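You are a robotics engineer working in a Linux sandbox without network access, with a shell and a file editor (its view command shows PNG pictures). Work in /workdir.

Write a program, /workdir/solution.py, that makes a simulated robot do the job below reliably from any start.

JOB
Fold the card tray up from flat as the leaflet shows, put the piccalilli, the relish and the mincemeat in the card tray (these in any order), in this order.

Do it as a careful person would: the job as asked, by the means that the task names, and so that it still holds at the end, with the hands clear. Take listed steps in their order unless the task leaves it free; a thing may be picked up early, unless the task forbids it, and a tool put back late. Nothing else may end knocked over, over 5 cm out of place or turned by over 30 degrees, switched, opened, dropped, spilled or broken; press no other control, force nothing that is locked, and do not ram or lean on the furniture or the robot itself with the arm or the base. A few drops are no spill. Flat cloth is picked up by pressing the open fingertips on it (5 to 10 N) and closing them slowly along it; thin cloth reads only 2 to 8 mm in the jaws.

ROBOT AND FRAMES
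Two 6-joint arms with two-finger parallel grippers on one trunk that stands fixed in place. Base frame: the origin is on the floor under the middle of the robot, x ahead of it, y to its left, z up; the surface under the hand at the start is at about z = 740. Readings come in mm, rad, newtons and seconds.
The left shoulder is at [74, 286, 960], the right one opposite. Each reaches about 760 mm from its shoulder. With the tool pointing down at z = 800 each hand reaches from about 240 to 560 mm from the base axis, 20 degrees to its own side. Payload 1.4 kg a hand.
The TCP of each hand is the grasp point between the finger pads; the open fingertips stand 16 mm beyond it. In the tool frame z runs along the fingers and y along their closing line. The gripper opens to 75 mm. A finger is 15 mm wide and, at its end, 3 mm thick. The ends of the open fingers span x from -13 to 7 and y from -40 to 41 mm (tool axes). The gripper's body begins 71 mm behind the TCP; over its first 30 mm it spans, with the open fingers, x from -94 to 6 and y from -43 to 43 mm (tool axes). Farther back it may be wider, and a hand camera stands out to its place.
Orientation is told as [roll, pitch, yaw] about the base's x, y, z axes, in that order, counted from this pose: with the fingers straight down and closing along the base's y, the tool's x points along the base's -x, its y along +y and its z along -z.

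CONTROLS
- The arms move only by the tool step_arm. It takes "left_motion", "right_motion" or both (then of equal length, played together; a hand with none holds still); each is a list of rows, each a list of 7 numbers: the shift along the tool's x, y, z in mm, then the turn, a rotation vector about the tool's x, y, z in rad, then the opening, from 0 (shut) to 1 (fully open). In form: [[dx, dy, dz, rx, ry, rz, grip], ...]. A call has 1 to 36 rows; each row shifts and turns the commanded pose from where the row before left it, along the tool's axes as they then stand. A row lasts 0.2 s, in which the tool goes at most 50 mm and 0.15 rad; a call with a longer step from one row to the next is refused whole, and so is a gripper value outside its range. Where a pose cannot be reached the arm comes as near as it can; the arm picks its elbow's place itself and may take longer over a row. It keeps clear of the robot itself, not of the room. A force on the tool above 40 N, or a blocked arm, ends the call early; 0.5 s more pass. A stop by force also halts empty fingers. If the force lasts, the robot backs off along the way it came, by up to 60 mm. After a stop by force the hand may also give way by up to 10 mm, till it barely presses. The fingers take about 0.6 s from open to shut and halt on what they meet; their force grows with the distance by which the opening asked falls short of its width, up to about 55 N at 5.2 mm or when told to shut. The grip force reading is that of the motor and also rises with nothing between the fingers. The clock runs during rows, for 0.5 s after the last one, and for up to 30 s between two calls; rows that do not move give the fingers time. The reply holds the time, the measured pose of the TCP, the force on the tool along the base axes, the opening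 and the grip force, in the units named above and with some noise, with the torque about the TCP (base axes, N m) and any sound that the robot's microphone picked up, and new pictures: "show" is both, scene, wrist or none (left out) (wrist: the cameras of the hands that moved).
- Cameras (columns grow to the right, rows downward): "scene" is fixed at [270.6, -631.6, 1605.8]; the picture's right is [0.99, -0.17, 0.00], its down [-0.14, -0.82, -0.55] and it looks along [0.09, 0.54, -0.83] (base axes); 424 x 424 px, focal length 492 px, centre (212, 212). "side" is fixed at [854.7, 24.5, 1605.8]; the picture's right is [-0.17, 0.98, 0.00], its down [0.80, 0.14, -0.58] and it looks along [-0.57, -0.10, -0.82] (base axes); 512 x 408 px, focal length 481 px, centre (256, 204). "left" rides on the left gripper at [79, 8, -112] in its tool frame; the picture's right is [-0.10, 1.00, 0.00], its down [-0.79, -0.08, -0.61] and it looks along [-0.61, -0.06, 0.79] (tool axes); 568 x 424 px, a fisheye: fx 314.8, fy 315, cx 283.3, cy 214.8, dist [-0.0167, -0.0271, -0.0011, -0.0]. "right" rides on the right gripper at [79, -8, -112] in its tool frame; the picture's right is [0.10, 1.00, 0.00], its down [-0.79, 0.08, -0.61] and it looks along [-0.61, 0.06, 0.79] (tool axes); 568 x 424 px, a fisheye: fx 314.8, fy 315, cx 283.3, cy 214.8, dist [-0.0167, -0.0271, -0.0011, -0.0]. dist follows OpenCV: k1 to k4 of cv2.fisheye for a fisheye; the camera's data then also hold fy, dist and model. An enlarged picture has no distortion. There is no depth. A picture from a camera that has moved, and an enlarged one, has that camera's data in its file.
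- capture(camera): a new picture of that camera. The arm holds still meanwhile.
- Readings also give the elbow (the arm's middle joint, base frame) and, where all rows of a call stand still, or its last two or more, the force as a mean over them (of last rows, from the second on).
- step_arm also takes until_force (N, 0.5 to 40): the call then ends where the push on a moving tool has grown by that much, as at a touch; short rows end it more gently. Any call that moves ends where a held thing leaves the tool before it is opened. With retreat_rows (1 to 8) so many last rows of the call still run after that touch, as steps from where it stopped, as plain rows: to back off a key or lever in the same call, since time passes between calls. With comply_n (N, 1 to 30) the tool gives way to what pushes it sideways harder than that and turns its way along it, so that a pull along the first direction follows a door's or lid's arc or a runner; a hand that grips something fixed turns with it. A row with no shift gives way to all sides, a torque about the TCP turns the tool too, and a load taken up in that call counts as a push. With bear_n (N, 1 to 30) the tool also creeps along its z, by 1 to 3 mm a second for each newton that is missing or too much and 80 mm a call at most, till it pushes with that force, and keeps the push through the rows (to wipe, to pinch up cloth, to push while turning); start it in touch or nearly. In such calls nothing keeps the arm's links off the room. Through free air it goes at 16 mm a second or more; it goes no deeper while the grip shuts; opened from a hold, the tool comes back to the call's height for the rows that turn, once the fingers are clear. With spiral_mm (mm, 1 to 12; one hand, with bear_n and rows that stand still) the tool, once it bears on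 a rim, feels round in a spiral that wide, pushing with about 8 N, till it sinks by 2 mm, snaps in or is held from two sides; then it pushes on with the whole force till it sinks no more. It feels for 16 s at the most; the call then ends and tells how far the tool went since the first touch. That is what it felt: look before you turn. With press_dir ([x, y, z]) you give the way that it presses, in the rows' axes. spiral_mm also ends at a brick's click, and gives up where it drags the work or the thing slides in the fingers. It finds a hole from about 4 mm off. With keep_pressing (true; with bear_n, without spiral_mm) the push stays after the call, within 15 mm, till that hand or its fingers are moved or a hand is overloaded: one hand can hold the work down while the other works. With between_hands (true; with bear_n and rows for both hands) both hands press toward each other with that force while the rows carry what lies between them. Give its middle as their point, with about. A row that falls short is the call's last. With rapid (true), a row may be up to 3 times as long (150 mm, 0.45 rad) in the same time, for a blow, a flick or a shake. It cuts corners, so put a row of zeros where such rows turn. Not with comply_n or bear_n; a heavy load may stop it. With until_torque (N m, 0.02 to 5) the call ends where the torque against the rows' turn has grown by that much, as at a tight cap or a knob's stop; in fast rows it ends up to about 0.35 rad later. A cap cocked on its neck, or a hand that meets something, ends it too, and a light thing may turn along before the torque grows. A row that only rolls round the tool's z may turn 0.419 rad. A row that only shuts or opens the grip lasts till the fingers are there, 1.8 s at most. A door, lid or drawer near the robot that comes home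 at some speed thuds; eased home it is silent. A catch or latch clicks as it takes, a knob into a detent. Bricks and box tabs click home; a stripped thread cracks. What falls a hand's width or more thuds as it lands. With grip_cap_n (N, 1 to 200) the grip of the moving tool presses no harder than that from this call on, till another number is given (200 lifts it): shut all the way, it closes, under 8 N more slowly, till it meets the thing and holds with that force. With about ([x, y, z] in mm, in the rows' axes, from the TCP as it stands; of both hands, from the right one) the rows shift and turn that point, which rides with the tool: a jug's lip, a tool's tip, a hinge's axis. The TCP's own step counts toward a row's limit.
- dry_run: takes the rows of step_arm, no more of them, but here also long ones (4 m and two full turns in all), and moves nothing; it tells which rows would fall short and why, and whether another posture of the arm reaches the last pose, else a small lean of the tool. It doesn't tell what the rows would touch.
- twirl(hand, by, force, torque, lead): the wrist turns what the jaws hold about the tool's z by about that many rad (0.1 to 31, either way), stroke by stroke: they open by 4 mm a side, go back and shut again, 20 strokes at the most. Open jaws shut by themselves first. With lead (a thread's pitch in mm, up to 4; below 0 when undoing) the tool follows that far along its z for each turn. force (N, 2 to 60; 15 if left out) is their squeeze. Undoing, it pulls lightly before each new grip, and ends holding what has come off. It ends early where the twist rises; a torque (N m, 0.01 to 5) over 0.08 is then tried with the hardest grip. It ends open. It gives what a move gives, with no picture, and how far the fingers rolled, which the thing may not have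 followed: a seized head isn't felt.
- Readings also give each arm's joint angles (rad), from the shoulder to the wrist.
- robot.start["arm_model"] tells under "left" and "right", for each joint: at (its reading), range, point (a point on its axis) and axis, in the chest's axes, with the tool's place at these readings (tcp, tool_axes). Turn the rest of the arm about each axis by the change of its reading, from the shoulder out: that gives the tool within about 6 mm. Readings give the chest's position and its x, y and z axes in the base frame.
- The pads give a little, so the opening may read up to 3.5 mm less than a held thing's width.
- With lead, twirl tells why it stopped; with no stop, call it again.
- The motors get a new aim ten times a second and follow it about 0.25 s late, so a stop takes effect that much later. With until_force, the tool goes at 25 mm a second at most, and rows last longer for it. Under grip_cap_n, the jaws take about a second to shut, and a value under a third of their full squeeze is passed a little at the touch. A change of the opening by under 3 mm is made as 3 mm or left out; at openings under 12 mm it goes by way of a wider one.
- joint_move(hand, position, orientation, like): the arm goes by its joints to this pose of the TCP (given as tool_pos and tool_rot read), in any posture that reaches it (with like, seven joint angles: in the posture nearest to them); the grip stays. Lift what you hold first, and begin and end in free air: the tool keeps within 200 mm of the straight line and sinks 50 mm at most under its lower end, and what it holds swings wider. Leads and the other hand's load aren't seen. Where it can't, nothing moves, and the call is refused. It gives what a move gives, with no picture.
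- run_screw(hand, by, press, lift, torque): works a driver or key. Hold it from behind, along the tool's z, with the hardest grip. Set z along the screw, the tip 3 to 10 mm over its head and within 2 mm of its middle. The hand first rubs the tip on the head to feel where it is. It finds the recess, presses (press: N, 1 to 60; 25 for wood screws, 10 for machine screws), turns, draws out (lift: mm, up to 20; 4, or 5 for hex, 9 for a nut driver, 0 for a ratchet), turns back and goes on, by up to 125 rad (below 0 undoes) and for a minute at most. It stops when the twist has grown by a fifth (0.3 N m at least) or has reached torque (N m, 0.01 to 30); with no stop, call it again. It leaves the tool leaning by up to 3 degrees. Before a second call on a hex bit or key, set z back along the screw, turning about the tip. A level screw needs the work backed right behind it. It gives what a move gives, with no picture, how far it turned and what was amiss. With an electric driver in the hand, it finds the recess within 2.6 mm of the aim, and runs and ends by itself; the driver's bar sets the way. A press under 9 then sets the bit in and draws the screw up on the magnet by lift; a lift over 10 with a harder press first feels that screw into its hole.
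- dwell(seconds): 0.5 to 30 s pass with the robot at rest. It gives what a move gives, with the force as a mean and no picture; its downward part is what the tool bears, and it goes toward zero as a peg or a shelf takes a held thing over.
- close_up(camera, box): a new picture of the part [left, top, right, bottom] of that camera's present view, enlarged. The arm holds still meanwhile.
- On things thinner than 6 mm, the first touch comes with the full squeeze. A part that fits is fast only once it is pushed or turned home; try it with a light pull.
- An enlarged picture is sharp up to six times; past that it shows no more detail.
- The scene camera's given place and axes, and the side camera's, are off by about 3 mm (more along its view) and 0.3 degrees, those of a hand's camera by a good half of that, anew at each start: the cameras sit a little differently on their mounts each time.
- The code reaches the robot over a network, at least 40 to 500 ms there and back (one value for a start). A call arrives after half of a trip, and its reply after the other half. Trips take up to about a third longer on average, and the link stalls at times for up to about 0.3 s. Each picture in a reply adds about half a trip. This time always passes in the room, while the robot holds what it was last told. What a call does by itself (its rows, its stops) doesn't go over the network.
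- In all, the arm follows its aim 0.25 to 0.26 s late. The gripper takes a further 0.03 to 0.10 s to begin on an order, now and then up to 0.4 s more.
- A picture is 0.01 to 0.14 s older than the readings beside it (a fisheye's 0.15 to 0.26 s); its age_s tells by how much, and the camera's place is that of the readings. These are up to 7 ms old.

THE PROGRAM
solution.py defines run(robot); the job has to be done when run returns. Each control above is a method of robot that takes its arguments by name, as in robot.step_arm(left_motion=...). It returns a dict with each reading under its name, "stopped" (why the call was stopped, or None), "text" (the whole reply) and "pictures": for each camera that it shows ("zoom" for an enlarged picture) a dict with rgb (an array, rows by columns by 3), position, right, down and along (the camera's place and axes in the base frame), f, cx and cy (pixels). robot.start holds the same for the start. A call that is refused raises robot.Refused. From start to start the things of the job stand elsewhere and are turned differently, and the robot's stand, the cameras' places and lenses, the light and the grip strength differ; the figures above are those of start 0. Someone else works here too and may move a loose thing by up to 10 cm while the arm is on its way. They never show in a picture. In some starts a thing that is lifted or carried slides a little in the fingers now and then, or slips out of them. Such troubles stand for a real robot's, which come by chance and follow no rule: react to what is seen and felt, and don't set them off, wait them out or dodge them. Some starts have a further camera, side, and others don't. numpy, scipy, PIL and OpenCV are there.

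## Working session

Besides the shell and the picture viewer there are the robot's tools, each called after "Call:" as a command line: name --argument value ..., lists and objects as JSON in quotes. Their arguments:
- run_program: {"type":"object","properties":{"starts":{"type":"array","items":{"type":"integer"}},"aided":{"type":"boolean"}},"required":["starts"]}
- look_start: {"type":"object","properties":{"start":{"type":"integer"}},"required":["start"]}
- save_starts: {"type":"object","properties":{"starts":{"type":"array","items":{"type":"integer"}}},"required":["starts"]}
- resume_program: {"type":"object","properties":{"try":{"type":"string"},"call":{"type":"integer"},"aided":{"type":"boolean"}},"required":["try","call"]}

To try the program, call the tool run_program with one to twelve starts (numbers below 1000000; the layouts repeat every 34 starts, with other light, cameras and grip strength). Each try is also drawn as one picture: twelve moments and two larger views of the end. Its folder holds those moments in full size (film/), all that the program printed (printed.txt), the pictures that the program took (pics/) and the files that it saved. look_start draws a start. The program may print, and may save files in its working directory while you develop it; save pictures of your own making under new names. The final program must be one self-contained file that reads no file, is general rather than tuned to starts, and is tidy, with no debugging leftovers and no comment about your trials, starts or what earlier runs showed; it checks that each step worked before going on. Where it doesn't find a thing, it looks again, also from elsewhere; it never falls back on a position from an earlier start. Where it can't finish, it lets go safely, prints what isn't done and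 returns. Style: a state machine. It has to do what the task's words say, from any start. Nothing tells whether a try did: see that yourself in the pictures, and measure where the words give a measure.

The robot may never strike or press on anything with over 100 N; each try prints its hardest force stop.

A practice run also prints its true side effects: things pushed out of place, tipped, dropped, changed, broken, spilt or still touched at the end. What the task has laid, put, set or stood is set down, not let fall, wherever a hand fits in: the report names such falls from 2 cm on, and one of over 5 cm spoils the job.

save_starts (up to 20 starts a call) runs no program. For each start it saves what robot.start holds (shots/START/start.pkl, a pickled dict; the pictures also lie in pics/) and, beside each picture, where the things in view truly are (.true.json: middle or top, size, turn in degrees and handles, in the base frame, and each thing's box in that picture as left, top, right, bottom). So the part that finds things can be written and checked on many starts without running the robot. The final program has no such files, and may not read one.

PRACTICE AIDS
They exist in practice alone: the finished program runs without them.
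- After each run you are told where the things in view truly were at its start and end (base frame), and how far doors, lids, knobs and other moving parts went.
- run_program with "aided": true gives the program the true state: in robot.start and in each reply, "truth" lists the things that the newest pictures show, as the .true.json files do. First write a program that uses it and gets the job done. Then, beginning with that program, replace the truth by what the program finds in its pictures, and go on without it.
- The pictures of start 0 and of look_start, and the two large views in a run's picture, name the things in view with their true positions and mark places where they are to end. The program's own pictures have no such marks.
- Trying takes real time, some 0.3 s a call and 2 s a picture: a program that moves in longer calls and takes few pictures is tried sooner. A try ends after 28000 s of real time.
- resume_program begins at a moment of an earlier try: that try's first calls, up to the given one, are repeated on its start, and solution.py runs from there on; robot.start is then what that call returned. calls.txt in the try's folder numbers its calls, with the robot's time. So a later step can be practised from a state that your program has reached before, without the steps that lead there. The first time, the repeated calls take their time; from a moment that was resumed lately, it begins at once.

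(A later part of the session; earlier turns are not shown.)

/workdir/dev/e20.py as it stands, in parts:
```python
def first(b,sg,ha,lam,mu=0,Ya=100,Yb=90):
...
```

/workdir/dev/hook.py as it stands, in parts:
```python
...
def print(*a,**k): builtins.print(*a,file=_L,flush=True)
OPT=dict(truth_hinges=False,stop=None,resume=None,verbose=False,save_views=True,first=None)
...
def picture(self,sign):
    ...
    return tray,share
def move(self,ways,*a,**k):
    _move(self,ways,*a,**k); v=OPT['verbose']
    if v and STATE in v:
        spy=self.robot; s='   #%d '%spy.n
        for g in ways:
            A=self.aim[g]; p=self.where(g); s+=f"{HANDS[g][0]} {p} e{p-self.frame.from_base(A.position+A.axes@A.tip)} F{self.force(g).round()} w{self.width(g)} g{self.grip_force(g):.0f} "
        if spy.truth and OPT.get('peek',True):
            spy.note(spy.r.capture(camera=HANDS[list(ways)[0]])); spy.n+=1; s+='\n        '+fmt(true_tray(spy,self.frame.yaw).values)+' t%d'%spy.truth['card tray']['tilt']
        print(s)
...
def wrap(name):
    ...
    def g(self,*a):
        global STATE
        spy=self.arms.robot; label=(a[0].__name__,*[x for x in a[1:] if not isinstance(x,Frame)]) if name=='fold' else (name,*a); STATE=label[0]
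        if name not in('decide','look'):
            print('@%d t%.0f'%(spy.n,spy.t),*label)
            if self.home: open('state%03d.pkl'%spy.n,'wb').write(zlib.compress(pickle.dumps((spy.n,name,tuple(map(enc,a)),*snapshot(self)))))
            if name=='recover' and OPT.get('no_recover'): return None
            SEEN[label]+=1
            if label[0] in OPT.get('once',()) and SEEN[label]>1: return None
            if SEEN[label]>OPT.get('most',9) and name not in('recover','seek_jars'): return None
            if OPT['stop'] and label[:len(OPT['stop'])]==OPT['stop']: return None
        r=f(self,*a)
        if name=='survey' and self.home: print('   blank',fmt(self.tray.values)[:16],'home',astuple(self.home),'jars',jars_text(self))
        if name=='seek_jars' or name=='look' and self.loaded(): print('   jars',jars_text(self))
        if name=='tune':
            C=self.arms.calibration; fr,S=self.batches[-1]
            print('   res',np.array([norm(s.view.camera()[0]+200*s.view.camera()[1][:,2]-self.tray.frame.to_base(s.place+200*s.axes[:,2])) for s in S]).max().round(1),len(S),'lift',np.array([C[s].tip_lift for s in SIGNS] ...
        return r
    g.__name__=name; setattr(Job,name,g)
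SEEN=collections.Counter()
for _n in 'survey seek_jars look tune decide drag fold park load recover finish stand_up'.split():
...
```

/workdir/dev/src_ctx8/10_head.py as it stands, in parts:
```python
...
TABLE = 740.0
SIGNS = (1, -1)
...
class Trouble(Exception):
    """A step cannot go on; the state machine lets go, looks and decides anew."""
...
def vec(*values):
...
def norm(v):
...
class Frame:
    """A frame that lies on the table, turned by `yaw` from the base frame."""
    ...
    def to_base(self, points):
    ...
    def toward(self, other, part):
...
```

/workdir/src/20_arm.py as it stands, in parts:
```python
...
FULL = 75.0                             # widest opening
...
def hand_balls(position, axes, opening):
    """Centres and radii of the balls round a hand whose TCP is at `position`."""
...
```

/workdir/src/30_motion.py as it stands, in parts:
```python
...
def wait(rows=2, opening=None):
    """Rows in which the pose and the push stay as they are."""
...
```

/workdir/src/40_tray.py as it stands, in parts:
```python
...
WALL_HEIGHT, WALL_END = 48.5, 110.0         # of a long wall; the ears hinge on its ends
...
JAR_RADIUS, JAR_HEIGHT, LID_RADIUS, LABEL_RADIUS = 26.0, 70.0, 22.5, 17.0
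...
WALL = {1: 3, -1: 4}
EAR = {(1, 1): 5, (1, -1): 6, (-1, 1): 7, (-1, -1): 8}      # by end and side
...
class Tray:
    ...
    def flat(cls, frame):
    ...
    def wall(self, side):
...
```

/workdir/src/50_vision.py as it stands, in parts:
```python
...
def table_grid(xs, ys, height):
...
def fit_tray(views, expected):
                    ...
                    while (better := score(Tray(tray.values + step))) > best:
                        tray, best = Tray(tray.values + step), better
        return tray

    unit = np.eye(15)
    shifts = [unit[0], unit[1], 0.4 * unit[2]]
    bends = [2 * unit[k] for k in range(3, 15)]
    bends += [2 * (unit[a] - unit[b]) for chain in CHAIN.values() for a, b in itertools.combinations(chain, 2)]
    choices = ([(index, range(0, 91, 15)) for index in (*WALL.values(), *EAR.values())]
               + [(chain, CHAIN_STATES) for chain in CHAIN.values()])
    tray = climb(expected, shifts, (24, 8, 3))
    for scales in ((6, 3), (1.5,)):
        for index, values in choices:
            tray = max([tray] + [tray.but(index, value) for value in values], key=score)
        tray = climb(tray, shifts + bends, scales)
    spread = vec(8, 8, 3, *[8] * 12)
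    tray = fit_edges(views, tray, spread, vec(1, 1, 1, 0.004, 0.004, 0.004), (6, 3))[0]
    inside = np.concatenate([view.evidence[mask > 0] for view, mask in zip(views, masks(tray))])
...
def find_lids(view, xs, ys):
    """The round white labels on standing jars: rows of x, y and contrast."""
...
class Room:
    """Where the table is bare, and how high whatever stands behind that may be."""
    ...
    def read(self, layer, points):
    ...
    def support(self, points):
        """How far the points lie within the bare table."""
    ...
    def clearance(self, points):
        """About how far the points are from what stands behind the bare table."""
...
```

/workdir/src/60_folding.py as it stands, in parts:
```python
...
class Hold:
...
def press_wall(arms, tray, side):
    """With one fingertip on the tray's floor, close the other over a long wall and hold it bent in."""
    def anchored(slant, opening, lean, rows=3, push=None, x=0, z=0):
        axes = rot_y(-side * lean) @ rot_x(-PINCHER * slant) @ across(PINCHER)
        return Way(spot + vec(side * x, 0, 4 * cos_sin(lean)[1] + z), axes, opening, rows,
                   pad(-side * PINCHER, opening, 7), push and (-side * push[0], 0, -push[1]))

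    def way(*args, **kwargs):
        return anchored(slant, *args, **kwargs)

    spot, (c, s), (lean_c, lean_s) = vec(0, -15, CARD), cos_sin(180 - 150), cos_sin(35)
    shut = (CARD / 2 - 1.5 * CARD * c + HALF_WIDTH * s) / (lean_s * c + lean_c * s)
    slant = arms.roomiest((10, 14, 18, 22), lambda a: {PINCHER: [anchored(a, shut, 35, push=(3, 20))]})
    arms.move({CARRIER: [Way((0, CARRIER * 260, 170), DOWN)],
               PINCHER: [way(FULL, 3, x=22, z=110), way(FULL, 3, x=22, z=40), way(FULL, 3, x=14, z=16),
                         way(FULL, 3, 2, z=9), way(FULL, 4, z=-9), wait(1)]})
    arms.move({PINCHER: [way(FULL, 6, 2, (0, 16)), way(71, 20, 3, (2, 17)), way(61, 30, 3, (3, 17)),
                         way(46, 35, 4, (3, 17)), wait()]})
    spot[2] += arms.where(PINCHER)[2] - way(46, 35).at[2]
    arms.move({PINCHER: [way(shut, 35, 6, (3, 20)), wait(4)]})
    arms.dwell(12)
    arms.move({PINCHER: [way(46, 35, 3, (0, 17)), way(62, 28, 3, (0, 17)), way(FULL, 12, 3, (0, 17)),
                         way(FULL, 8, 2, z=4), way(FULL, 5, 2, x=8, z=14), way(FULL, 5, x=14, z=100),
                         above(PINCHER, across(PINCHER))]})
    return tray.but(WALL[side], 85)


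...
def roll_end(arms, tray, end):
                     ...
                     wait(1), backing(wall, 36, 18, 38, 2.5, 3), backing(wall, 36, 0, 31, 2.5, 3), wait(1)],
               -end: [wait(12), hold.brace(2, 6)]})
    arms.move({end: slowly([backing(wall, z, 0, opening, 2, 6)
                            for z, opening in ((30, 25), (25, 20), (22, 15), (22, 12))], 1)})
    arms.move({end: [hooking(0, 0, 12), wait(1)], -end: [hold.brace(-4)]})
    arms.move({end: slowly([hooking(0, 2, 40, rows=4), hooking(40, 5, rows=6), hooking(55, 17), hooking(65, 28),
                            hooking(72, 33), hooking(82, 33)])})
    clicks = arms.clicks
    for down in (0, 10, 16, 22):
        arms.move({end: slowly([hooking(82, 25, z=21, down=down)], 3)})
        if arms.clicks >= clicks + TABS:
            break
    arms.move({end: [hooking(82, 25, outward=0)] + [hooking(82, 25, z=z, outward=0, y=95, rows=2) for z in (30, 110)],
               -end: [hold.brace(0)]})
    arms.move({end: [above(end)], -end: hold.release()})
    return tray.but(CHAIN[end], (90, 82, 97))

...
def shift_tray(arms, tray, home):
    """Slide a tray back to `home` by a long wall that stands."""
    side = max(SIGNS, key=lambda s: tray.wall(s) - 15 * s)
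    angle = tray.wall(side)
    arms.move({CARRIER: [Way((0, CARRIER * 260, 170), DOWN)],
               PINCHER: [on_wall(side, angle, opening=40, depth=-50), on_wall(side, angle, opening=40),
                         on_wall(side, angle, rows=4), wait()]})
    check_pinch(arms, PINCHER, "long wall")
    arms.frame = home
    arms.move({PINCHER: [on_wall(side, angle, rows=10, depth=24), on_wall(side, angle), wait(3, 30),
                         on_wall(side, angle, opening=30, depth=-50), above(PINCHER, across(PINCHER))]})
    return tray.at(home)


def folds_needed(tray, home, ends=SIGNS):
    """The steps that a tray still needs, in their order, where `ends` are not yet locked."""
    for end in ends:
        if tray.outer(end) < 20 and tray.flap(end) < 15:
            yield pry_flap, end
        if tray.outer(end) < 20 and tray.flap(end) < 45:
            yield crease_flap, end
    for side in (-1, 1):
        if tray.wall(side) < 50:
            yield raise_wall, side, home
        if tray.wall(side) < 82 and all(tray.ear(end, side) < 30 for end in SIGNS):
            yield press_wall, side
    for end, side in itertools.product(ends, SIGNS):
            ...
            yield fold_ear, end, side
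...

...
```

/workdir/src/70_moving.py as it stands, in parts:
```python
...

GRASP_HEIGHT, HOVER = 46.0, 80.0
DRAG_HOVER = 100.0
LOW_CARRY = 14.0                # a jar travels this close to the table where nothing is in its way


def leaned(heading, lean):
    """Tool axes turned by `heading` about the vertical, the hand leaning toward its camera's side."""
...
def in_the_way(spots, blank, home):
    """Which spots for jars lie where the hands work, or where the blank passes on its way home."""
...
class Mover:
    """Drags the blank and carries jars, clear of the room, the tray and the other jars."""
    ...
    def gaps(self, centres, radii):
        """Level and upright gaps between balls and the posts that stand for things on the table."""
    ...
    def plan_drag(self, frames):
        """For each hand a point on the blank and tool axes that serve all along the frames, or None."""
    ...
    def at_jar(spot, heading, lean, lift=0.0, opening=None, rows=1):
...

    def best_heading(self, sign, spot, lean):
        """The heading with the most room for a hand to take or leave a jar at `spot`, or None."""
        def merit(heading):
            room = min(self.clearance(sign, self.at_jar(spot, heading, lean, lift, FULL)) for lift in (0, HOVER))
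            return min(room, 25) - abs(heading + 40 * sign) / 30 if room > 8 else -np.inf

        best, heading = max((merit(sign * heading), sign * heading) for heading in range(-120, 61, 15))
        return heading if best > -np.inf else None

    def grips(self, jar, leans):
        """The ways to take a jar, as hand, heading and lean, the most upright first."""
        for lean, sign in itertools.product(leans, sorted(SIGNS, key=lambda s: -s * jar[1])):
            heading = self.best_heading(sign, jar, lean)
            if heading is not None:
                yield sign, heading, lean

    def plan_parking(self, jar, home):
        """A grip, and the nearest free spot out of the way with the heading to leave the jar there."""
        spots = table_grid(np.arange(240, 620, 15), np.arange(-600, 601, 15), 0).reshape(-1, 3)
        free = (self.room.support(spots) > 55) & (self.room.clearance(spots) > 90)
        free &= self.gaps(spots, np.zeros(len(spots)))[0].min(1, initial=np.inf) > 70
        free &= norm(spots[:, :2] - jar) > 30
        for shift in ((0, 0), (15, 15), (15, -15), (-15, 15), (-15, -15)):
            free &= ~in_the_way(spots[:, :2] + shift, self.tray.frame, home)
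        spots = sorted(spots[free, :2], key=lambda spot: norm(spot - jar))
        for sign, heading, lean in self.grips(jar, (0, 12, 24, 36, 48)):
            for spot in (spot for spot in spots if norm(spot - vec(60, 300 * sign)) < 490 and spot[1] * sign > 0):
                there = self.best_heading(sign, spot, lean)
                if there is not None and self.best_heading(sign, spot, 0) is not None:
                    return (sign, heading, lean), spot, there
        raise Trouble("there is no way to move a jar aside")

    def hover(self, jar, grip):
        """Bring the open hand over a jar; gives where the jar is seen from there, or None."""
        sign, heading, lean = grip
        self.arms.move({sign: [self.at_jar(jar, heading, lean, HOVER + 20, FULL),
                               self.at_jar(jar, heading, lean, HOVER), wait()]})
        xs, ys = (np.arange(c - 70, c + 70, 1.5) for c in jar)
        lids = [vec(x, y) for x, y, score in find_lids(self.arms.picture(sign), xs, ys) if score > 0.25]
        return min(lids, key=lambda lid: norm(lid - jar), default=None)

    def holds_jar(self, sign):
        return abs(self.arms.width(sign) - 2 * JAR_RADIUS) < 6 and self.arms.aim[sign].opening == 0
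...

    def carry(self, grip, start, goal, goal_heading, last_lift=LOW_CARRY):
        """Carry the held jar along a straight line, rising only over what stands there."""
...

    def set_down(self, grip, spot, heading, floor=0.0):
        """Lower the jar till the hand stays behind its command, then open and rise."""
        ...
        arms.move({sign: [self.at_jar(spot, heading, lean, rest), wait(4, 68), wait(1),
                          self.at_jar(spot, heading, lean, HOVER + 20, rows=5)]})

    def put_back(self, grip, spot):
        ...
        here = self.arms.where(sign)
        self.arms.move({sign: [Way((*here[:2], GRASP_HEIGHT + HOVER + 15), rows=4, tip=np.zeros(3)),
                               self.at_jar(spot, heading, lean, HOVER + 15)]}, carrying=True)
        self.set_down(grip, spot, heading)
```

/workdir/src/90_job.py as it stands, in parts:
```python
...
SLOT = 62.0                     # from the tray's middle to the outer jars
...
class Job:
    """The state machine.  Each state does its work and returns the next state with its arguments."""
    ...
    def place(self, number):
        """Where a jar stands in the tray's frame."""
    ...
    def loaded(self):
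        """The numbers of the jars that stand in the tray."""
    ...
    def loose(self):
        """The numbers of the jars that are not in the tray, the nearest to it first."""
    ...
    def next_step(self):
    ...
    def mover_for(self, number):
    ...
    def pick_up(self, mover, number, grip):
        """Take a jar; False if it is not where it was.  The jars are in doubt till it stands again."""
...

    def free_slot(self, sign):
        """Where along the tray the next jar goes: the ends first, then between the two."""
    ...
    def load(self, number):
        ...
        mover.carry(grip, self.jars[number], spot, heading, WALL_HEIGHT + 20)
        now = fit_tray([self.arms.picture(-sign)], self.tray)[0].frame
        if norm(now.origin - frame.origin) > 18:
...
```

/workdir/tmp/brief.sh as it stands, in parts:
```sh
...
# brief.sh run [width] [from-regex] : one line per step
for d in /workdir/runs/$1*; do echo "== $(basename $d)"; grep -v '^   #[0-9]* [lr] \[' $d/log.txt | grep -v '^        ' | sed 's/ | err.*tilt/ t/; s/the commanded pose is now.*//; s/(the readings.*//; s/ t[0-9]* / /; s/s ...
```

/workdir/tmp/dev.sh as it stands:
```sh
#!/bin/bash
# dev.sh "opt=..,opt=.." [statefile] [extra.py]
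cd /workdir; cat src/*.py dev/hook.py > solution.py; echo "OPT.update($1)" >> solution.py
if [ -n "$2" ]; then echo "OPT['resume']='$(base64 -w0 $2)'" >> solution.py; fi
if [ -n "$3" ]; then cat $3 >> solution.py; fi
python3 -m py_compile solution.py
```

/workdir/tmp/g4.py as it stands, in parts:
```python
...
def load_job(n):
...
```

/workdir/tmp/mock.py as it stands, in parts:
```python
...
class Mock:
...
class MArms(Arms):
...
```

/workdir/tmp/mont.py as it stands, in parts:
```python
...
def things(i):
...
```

```bash
cd /workdir; for s in 2 30; do for e in 1 -1; do grep -A9 -m1 "press_end $e" runs/086_start$s/log.txt | tail -n +2| sed 's/^ *//; s/ r \[[^l]*w75.0 g0//; s/ l \[[^r]*w75.0 g0//; s/.* E [-0-9 ]* L/L/' | paste - - | sed 's/  */ /g' | cut -c1-120|head -4; echo; done; done; grep -A60 -m1 "roll_end 1" runs/086_start30/log.txt | grep -B60 -m1 "  true" | sed 's/^        [0-9]*,\(-*[0-9]*\),[-0-9.]* W/      W/; s/the commanded pose is now.*//; s/ | err.*//' | awk '/^      W/{printf " |%s",$0;next}{printf "\n%s",$0}' | sed 's/  */ /g; s/\. / /g; s/\.\]/]/g; s/-0 /0 /g; s/ t0//; s/ r \[[^|]*|/ |/; s/ R 0.*//' | cut -c1-130
```

```text
#323 l [ -0.1 108.3 52.3] e[-0.1 -0.7 4.3] F[ 0. 0. -5.] w0.0 g41 	L 90 82 98 R 0 0 52 t0
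#325 l [ -2.9 110.1 51.7] e[-2.9 1.1 0.7] F[ 4. -1. -11.] w0.0 g41 	L 89 82 98 R 0 0 52 t0
#327 l [ 2.2 107.8 52.3] e[ 2.2 -1.2 1.3] F[ -2. 1. -19.] w0.0 g41 	L 90 83 98 R 0 0 52 t0
#329 l [ 0.8 108.4 51.5] e[ 0.8 -0.6 0.5] F[ -1. 0. -23.] w0.0 g41 	L 90 88 93 R 0 0 52 t0

#383 r [ 0.3 -108.4 51.6] e[0.3 0.6 3.6] F[-0. -2. -6.] w0.0 g40 l [ 1.8 220.6 138.7] e[ 1.8 0.6 -1.3] F[-3. 1. -1.] w74
#385 r [ -0.1 -109. 51.8] e[-0.1 -0. 0.8] F[ 1. -1. -13.] w0.0 g40 	L 89 86 93 R 90 80 99 t0
#387 r [ 0.2 -107.7 52.1] e[0.2 1.3 1.1] F[ -0. -1. -18.] w0.0 g40 	L 89 86 93 R 90 80 99 t0
#389 r [ -0. -107.7 52.3] e[-0. 1.3 1.3] F[ -1. -0. -26.] w0.0 g40 	L 89 86 93 R 90 81 99 t0

#343 l [ 3.6 107. 52.1] e[ 3.6 -2. 4.1] F[-5. 2. -5.] w0.0 g36 	L 89 82 97 R 0 1 52 t0
#345 l [ 0.2 107.5 52.3] e[ 0.2 -1.5 1.3] F[ -0. -0. -12.] w0.0 g36 	L 90 82 97 R 0 1 52 t0
#347 l [ -2.5 107.4 52. ] e[-2.5 -1.6 1. ] F[ 3. -1. -17.] w0.0 g37 	L 90 86 94 R 0 1 52 t0
#349 l [ -2.4 107.5 51.3] e[-2.4 -1.5 0.3] F[ 3. -0. -22.] w0.0 g37 	L 90 94 87 R 0 1 52 t0

#405 r [ 1.5 -108.4 51.9] e[1.5 0.6 3.9] F[-2. -1. -7.] w0.0 g39 l [ 1.1 219.6 141.5] e[ 1.1 -0.4 1.5] F[-1. 1. -1.] w74
#407 r [ 0.5 -108.1 52. ] e[0.5 0.9 1. ] F[ -0. -0. -12.] w0.0 g39 	L 89 92 87 R 90 80 99 t0
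#409 r [ -1.7 -109.1 52.5] e[-1.7 -0.1 1.5] F[ 3. 0. -20.] w0.0 g38 	L 89 92 87 R 90 80 99 t0
#411 r [ -0.2 -108.3 52.6] e[-0.2 0.7 1.6] F[ 0. -0. -25.] w0.0 g38 	L 89 92 87 R 90 82 99 t0


@273 t825 roll_end 1
 #274 l [ 3.5 218.1 141.3] e[ 3.5 -1.9 1.3] F[-4 0 -1] w46.0 g0 | W 79 84 E 79 92 88 90 L 42 0 52
 #276 | W 79 84 E 79 92 88 90 L 42 0 52
 #278 | W 79 84 E 79 92 88 90 L 42 0 52
 #280 | W 79 84 E 79 92 88 90 L 42 0 52
 #282 l [-23.8 113.8 36.3] e[-3.8 -3.2 0.3] F[ 6 -4 -4] w30.2 g2 | W 79 84 E 91 93 88 90 L 91 10 116
 #284 l [-19.6 110.5 26 ] e[ 0.4 -6.5 4 ] F[ 1 0 -12] w13.5 g16 | W 80 84 E 90 90 88 90 L 90 44 124
 #286 step_arm stopped in row 3 (left hand): the held thing left the tool; 
 #287 l [-23.9 104 24.4] e[-3.9 -1.4 1.4] F[ 4 7 -0] w11.8 g5 | W 81 84 E 90 90 88 90 L 91 53 123
 #289 l [-18.6 103.5 22.4] e[ 1.4 -1.9 -0.6] F[-1 8 0] w66.0 g0 | W 82 84 E 90 90 88 90 L 91 59 121
 #291 l [-18.9 105.9 25.1] e[1.1 0.5 4.1] F[ 2 8 -5] w66.0 g1 | W 82 84 E 90 90 88 90 L 90 58 120
 #293 l [-18.8 107.6 25.3] e[1.2 2.2 4.3] F[ -1 7 -18] w66.2 g2 | W 82 84 E 90 90 88 90 L 90 60 119
 #295 l [-17.3 106.1 25 ] e[2.7 0.7 4 ] F[ -4 9 -23] w66.5 g2 | W 82 84 E 90 90 88 90 L 90 64 116
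 #297 l [-18.6 107.1 22 ] e[1.4 1.7 1 ] F[ -7 7 -25] w67.0 g5 | W 82 84 E 90 90 88 90 L 90 69 111
 #299 l [-21 98.3 106.7] e[-1 3.3 -3.3] F[0 -1 3] w66.0 g0 | W 83 84 E 81 89 88 90 L 52 39 71
 #301 l [ -5.1 223.7 143.3] e[-5.1 3.7 3.3] F[ 7 -1 1] w66.0 g0 | W 83 84 E 81 89 88 90 L 52 39 71
 true 392,-9,-12.0 W 83 84 E 81 89 88 90 L 52 39 71
```

```bash
cd /workdir; cat > tmp/sub.py <<'E'
def sub(p,*pairs):
    p='/workdir/'+p; s=open(p).read()
    for a,b in pairs:
        assert s.count(a)==1,(p,a,s.count(a))
        s=s.replace(a,b)
    open(p,'w').write(s)
def between(p,a,b,new):
    p='/workdir/'+p; s=open(p).read(); i=s.index(a); j=s.index(b,i) if b else len(s); open(p,'w').write(s[:i]+new+s[j:])
E
python3 - <<'E'
import sys; sys.path.insert(0,'tmp')
from sub import *
sub('src/50_vision.py',('''    choices = ([(index, range(0, 91, 15)) for index in (*WALL.values(), *EAR.values())]
''','''    choices = ([(index, range(0, 91, 15)) for index in WALL.values()]
               + [(index, range(-30, 91, 15)) for index in EAR.values()]
'''))
sub('src/60_folding.py',
('push=(3, 20))]})','push=(1, 19))]})'),
('''way(71, 20, 3, (2, 17)), way(61, 30, 3, (3, 17)),
                         way(46, 35, 4, (3, 17)), wait()]})''','''way(71, 20, 3, (0, 17)), way(61, 30, 3, (1, 17)),
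                         way(46, 35, 4, (1, 17)), wait()]})'''),
('way(shut, 35, 6, (3, 20))','way(shut, 35, 6, (1, 19))'),
('for down in (0, 10, 16, 22):','for down in (0, 10, 16, 22, 26):'),
('    angle = tray.wall(side)\n','    angle = tray.wall(side) + 5\n'),
('tray.wall(side) < 82 and','tray.wall(side) < 77 and'))
between('src/70_moving.py','    def best_heading','    def holds_jar','''    def best_heading(self, sign, spot, lean):
        """The heading with the most room for a hand to take or leave a jar at `spot`, or None."""
        def merit(heading):
            room = min(self.clearance(sign, self.at_jar(spot, heading, lean, lift, FULL)) for lift in (0, HOVER))
            return min(room, 25) - abs(heading + 40 * sign) / 30 if room > 8 else -np.inf

        best, heading = max((merit(sign * heading), sign * heading) for heading in range(-120, 61, 15))
        return heading if best > -np.inf else None

    def grips(self, jar, leans):
        """The ways to take a jar, as hand, heading and lean, the most upright first."""
        for lean, sign in itertools.product(leans, sorted(SIGNS, key=lambda s: -s * jar[1])):
            heading = self.best_heading(sign, jar, lean)
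            if heading is not None:
                yield sign, heading, lean

    def route(self, grip, start, goal, goal_heading, last_lift=LOW_CARRY):
        """Waypoints that carry a jar along a straight line, rising only over what stands there."""
        _, heading, lean = grip
        parts = np.linspace(0, 1, int(max(norm(goal - start) / 25, abs(goal_heading - heading) / 6)) + 2)
        stations = [(start + (goal - start) * part, heading + (goal_heading - heading) * part) for part in parts]
        lifts = []
        for spot, turn in stations:
            centres, radii = hand_balls(vec(*spot, TABLE + GRASP_HEIGHT), leaned(turn, lean), 2 * JAR_RADIUS)
            level, upright = self.gaps(np.vstack([centres, (*spot, TABLE + JAR_RADIUS)]), np.r_[radii, JAR_RADIUS])
            lifts.append(max(LOW_CARRY, 18 - upright[level < 22].min(initial=np.inf)))
        lifts[-1] = max(lifts[-1], last_lift)
        lifts = ndimage.maximum_filter1d(lifts, 3, mode="nearest")
        return [self.at_jar(spot, turn, lean, after, rows=3 if abs(after - before) > 5 else 1)
                for (spot, turn), before, after in zip(stations, np.r_[0, lifts], lifts)]

    def plan_parking(self, jar, home):
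        """A grip, and the nearest free spot out of the way with the heading to leave the jar there."""
        spots = table_grid(np.arange(240, 620, 15), np.arange(-600, 601, 15), 0).reshape(-1, 3)
        free = (self.room.support(spots) > 55) & (self.room.clearance(spots) > 90)
        free &= self.gaps(spots, np.zeros(len(spots)))[0].min(1, initial=np.inf) > 70
        free &= norm(spots[:, :2] - jar) > 30
        for shift in ((0, 0), (15, 15), (15, -15), (-15, 15), (-15, -15)):
            free &= ~in_the_way(spots[:, :2] + shift, self.tray.frame, home)
        spots = sorted(spots[free, :2], key=lambda spot: norm(spot - jar))
        for grip in self.grips(jar, (0, 12, 24, 36, 48)):
            sign, _, lean = grip
            for spot in (spot for spot in spots if norm(spot - vec(60, 300 * sign)) < 490 and spot[1] * sign > 0):
                there = self.best_heading(sign, spot, lean)
                if (there is not None and self.best_heading(sign, spot, 12) is not None
                        and self.arms.room(sign, self.route(grip, jar, spot, there)) > 0):
                    return grip, spot, there
        raise Trouble("there is no way to move a jar aside")

    def plan_loading(self, jar, slots):
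        """A grip, and one of the slots along the tray with the heading to leave the jar there; or None."""
        frame = self.tray.frame
        for grip in self.grips(jar, (0, 12, 24)):
            sign, _, lean = grip
            slot = max(slots, key=lambda y: sign * y)
            spot, heading = frame.to_base((0, slot, 0))[:2], frame.yaw - 90 * sign
            ends = [self.at_jar(spot, heading, lean, lift) for lift in (0, HOVER)]
            if self.arms.room(sign, self.route(grip, jar, spot, heading, OVER_RIM) + ends) > 8:
                return grip, spot, heading
        return None

    def hover(self, jar, grip):
        """Bring the open hand over a jar; gives where the jar is seen from there, or None."""
        sign, heading, lean = grip
        self.arms.move({sign: [self.at_jar(jar, heading, lean, HOVER, FULL), wait(3)]})
        xs, ys = (np.arange(c - 70, c + 70, 1.5) for c in jar)
        lids = [vec(x, y) for x, y, score in find_lids(self.arms.picture(sign), xs, ys) if score > 0.25]
        return min(lids, key=lambda lid: norm(lid - jar), default=None)

''')
between('src/70_moving.py','    def carry(','    def set_down','''    def carry(self, grip, *route):
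        self.arms.move({grip[0]: self.route(grip, *route) + [wait(1)]}, carrying=True)
        if not self.holds_jar(grip[0]):
            raise Trouble("the jar has slipped from the hand")

''')
sub('src/70_moving.py',('HOVER + 20, rows=5','HOVER, rows=5'),('GRASP_HEIGHT + HOVER + 15)','GRASP_HEIGHT + HOVER)'),('lean, HOVER + 15)','lean, HOVER)'),
('46.0, 80.0','46.0, 90.0'),('DRAG_HOVER = 100.0\n','DRAG_HOVER = 100.0\nOVER_RIM = WALL_HEIGHT + 20\n'))
between('src/90_job.py','    def free_slot','        now = fit_tray','''    def free_slots(self):
        """Where along the tray a further jar fits."""
        taken = np.array([self.place(number)[1] for number in self.loaded()])

        def gap(y):
            return abs(y - taken).min(initial=np.inf) - 2 * JAR_RADIUS

        return [y for y in (-SLOT, 0, SLOT) if gap(y) > 6] or [max(np.arange(-SLOT - 6, SLOT + 7), key=gap)]

    def load(self, number):
        mover, frame = self.mover_for(number), self.tray.frame
        plan = mover.plan_loading(self.jars[number], self.free_slots())
        if plan is None:
            return self.park, number
        grip, spot, heading = plan
        if not self.pick_up(mover, number, grip):
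            return (self.decide,)
        mover.carry(grip, self.jars[number], spot, heading, OVER_RIM)
''')
sub('src/90_job.py',('self.arms.picture(-sign)','self.arms.picture(-grip[0])'))
sub('dev/hook.py',('''def move(self,ways,*a,**k):
''','''def move(self,ways,*a,**k):
    if type(self) is Arms and LABEL in OPT.get('split',()) and len(ways)==1 and len(list(ways.values())[0])>1:
        (g,W),=ways.items()
        for w in W:
            if not w.keep or w.opening is not None or w.rows>3: move(self,{g:[w]},*a,**k)
        return
'''),("if v and STATE in v:","if v and (STATE in v or LABEL in v):"),("        global STATE\n","        global STATE,LABEL\n"),("; STATE=label[0]","; STATE=label[0]; LABEL=label"),("SEEN=collections","LABEL=None; SEEN=collections"))
E
cd tmp; cat > g8.py <<'E'
from g4 import *
# load planning for all layouts with a generic room
sys.path.insert(0,'/workdir/tmp'); os.chdir('/workdir')
from mont import things
base=load_job(11)
for n in range(34):
    job=Job(Mock()); job.arms=a=MArms(); T=things(n); t=T['card tray']
    room=Room.__new__(Room); room.inset=np.full(base.room.inset.shape,200.); room.inset[:55]=0; room.gap=np.full(room.inset.shape,300.); room.height=room.gap*0; a.surroundings=room
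    job.tray=Tray.flat(Frame(*t['centre'][:2],(t['yaw']-90+90)%180-90)); job.home=Frame(392,-10,-11); job.jars=[vec(*T[k]['centre'][:2]) for k in('piccalilli','relish','mincemeat') if k in T]
    o=[]; t0=time.time()
    def park(k):
        g,spot,h=job.mover_for(k).plan_parking(job.jars[k],job.home); o.append(f'P{k}:{g[0]:+d},{g[2]}'); job.jars[k]=spot
    try:
        while (st:=job.next_step())[0].__name__=='park': park(st[1])
        m=Mover(a,job.tray,job.jars)
        o.append('D'+str(next((part for part in(1,.6,.3) if m.plan_drag([job.tray.frame.toward(job.home,part*k/3) for k in range(4)])),'NONE')))
        job.tray=Tray([392,-10,-11]+[90]*12); job.locked={1,-1}
        for _ in range(8):
            if not job.loose(): break
            k=job.loose()[0]; p=job.mover_for(k).plan_loading(job.jars[k],job.free_slots())
            if p is None: park(k); continue
            job.jars[k]=p[1]; o.append(f'L{k}:{p[0][0]:+d},{p[0][2]},{job.place(k)[1]:.0f}')
    except Trouble as e: o.append(str(e))
    print(n,*o,'' if not job.loose() else 'LEFT '+str(np.array(job.jars)),'%.0fs'%(time.time()-t0),flush=True)
E
timeout 570 python3 g8.py
```

```text
0 P0:+1,0 P2:-1,0 D1 L1:-1,0,-62 L2:-1,0,0 L0:+1,0,62  1s
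1 P2:-1,0 D1 L1:-1,0,-62 L0:+1,0,62 L2:-1,0,0  1s
2 P2:-1,0 P1:-1,0 P0:+1,0 D1 L1:-1,0,-62 L2:-1,0,0 L0:+1,0,62  1s
3 P1:-1,0 P0:+1,0 D1 L1:-1,0,-62 L2:-1,0,0 L0:+1,0,62  1s
4 P0:+1,0 P1:-1,0 D1 L2:-1,0,-62 L1:-1,0,0 L0:+1,0,62  1s
5 P0:+1,0 P2:-1,0 D1 L2:-1,0,-62 L0:+1,0,62 P1:-1,48 L1:-1,0,0  2s
6 P0:+1,0 P2:-1,0 P1:-1,0 D1 L2:-1,0,-62 L1:-1,0,0 L0:+1,0,62  1s
7 P2:-1,24 P0:+1,0 P1:-1,0 D1 L1:-1,0,-62 L0:+1,0,62 L2:-1,0,0  1s
8 P1:-1,0 P0:+1,0 D1 P2:-1,36 L1:-1,0,-62 L0:+1,0,62 L2:-1,0,0  1s
9 P0:+1,0 P2:-1,0 D1 L1:-1,0,-62 L2:-1,0,0 L0:+1,0,62  1s
10 P0:+1,0 P1:-1,0 P2:-1,0 D1 L2:-1,0,-62 L1:-1,0,0 L0:+1,0,62  1s
11 P2:+1,0 P1:-1,0 P0:+1,0 D1 L1:-1,0,-62 L0:+1,0,62 L2:+1,0,0  1s
12 P2:-1,0 P0:+1,0 D1 L0:+1,0,62 L2:-1,0,-62 L1:-1,0,0  1s
13 P2:-1,0 P1:-1,0 D1 L2:-1,0,-62 L1:-1,0,0 L0:+1,0,62  1s
14 P2:-1,0 P1:-1,0 D1 L2:-1,0,-62 L0:+1,0,62 L1:-1,0,0  1s
15 P1:-1,0 P2:-1,0 D1 L1:-1,0,-62 L2:-1,0,0 L0:+1,0,62  1s
16 D1 P2:+1,48 P0:+1,36 P1:-1,36 L1:-1,0,-62 L0:+1,0,62 L2:+1,0,0  3s
17 P0:+1,0 D1 L2:-1,24,-62 P1:-1,36 L1:-1,0,0 L0:+1,0,62  2s
18 P0:+1,0 P2:-1,0 P1:-1,0 D1 L2:-1,0,-62 L1:-1,0,0 L0:+1,0,62  1s
19 P1:-1,0 P0:+1,0 D1 L2:-1,24,-62 L1:-1,0,0 L0:+1,0,62  1s
20 P0:+1,0 P1:-1,0 P2:-1,0 D0.6 L1:-1,0,-62 L2:-1,0,0 L0:+1,0,62  2s
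21 P0:+1,0 P1:-1,0 D1 L2:-1,24,-62 L1:-1,0,0 L0:+1,0,62  1s
22 P2:-1,0 P0:+1,0 D1 L0:+1,0,62 L2:-1,0,-62 L1:-1,0,0  1s
23 P1:-1,0 P2:-1,0 D1 L1:-1,0,-62 L2:-1,0,0 L0:+1,0,62  1s
24 P2:-1,0 P0:+1,0 P1:-1,0 D1 L2:-1,0,-62 L1:-1,0,0 L0:+1,0,62  1s
25 P1:-1,0 P0:+1,0 D1 L2:-1,0,-62 L0:+1,0,62 L1:-1,0,0  1s
26 P0:+1,0 P2:-1,0 P1:-1,0 D1 L2:-1,0,-62 L1:-1,0,0 L0:+1,0,62  1s
27 P0:+1,0 P1:-1,0 D1 L2:-1,0,-62 L0:+1,0,62 L1:-1,0,0  1s
28 P0:+1,0 P2:-1,24 D1 L1:-1,0,-62 L2:-1,0,0 L0:+1,0,62  1s
29 P2:-1,0 P1:-1,48 D1 L2:-1,0,-62 L1:-1,0,0 L0:+1,0,62  1s
30 P2:-1,0 P0:+1,0 D1 L1:-1,0,-62 L2:-1,0,0 L0:+1,0,62  1s
31 P2:+1,0 P1:-1,0 D1 L1:-1,0,-62 L0:+1,0,62 L2:+1,0,0  1s
32 P1:-1,0 P0:+1,0 D1 L1:-1,0,-62 L0:+1,0,62 L2:-1,24,0  1s
33 P0:+1,0 P1:-1,0 D1 L1:-1,0,-62 P2:-1,48 L2:-1,0,0 L0:+1,0,62  2s
```

```bash
cd /workdir; python3 - <<'E'
import pickle,zlib,numpy as np,collections
for n in (398,424):
    s=pickle.loads(zlib.decompress(open(f'runs/086_start2/state{n}.pkl','rb').read())); print(np.array(s[3]['jars']).round().tolist())
E
grep -A7 "^@398" runs/086_start2/log.txt | cut -c1-150; grep -A28 "^@424" runs/086_start2/log.txt | grep -v "^      " | cut -c1-100; ls runs/086_start2/pics | wc -l
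```

```text
[[450.0, 405.0], [315.0, -420.0], [525.0, -390.0]]
[[587.0, -381.0], [318.0, -419.0], [450.0, 407.0]]
@398 t1029 load 2
   #399 r [  -1.4 -220.2  160.1] e[-1.4 -0.2  0.1] F[ 1. -0.  1.] w74.5 g0 l [ -3.3 300.4 178.5] e[-3.3  0.4 -1.5] F[4. 0. 2.] w74.8 g0 
        387,-7,-10.0 W 89 89 E 90 90 90 90 L 89 86 93 R 90 80 99 t0
   #401 r [ 525.7 -390.5  128.2] e[ 0.7 -0.5  2.2] F[-1.  0. -1.] w74.5 g0 
        387,-7,-10.0 W 89 89 E 90 90 90 90 L 89 86 93 R 90 80 99 t0
@403 t1038 seek_jars
   jars [[587,-381],[318,-419],[450,407]] true 456,402,0 588,-384,0 318,-420,0
   true 387,-7,-10.0 W 89 89 E 90 90 90 90 L 89 86 93 R 90 80 99 | err [-3.4  2.6  0.1] {10: 7, 13: 22, 14: -12} 0.93 tilt 0
@424 t1072 load 2
   #425 l [  2.7 219.7 158.7] e[ 2.7 -0.3 -1.3] F[-4.  1. -1.] w74.8 g0 r [   3.1 -299.3  180.7] e[3
   #427 l [449.4 407.8 127.4] e[-1.   1.1  1.4] F[ 1. -1. -2.] w74.8 g0 
   #430 l [449.6 406.9  47. ] e[0.5 0.9 1. ] F[-1.  0. -3.] w51.0 g53 
   #432 l [367.8 -59.1 111. ] e[-5.2  6.3 -3.5] F[  7. -10.   3.] w51.0 g53 
   true 387,-7,-10.0 W 89 89 E 90 90 90 90 L 89 86 93 R 90 80 99 | err [-4.7 -2.2 -0.1] {4: 2, 10: 7
   #435 l [371.8 -65.8  72.8] e[-1.2 -0.3 -2.2] F[-1.  1.  1.] w51.0 g52 
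   #437 l [372.  -66.4  65.3] e[-1.  -0.9 -2.7] F[-2.  3.  1.] w51.0 g53 
   #439 l [367.5 -60.1  58.7] e[-5.5  5.3 -2.3] F[ 5. -6.  1.] w51.0 g52 
   #441 l [372.2 -65.   52.1] e[-0.8  0.4 -1.9] F[-1.  1.  1.] w51.0 g53 
   #443 l [368.3 -60.5  50.1] e[-4.7  5.   3.1] F[ 6. -6. -5.] w51.0 g52 
   #445 l [374.6 -68.   51.3] e[ 1.6 -2.5  9.3] F[ -3.   5. -12.] w51.0 g52 
   #447 l [367.2 -58.6 145.3] e[-5.8  6.8 -0.7] F[ 8. -9.  0.] w67.5 g0 
   true 387,-7,-10.0 W 89 89 E 90 90 90 90 L 89 86 93 R 90 80 99 | err [-2.9  2.9  0.2] {10: 12, 13:
   jars [[587,-381],[318,-419],[372,-64]] true 375,-65,3 588,-384,0 318,-420,0
@454 t1122 load 1
   #455 r [  -2.  -220.9  159.2] e[-2.  -0.9 -0.8] F[ 1. -0.  0.] w74.5 g0 l [  4.5 300.1 178.9] e[ 
538
```

```bash
cd /workdir; tmp/dev.sh "verbose=(('fold_ear',1,1),),split=(('fold_ear',1,1),),most=3"
```

```text
(no output)
```

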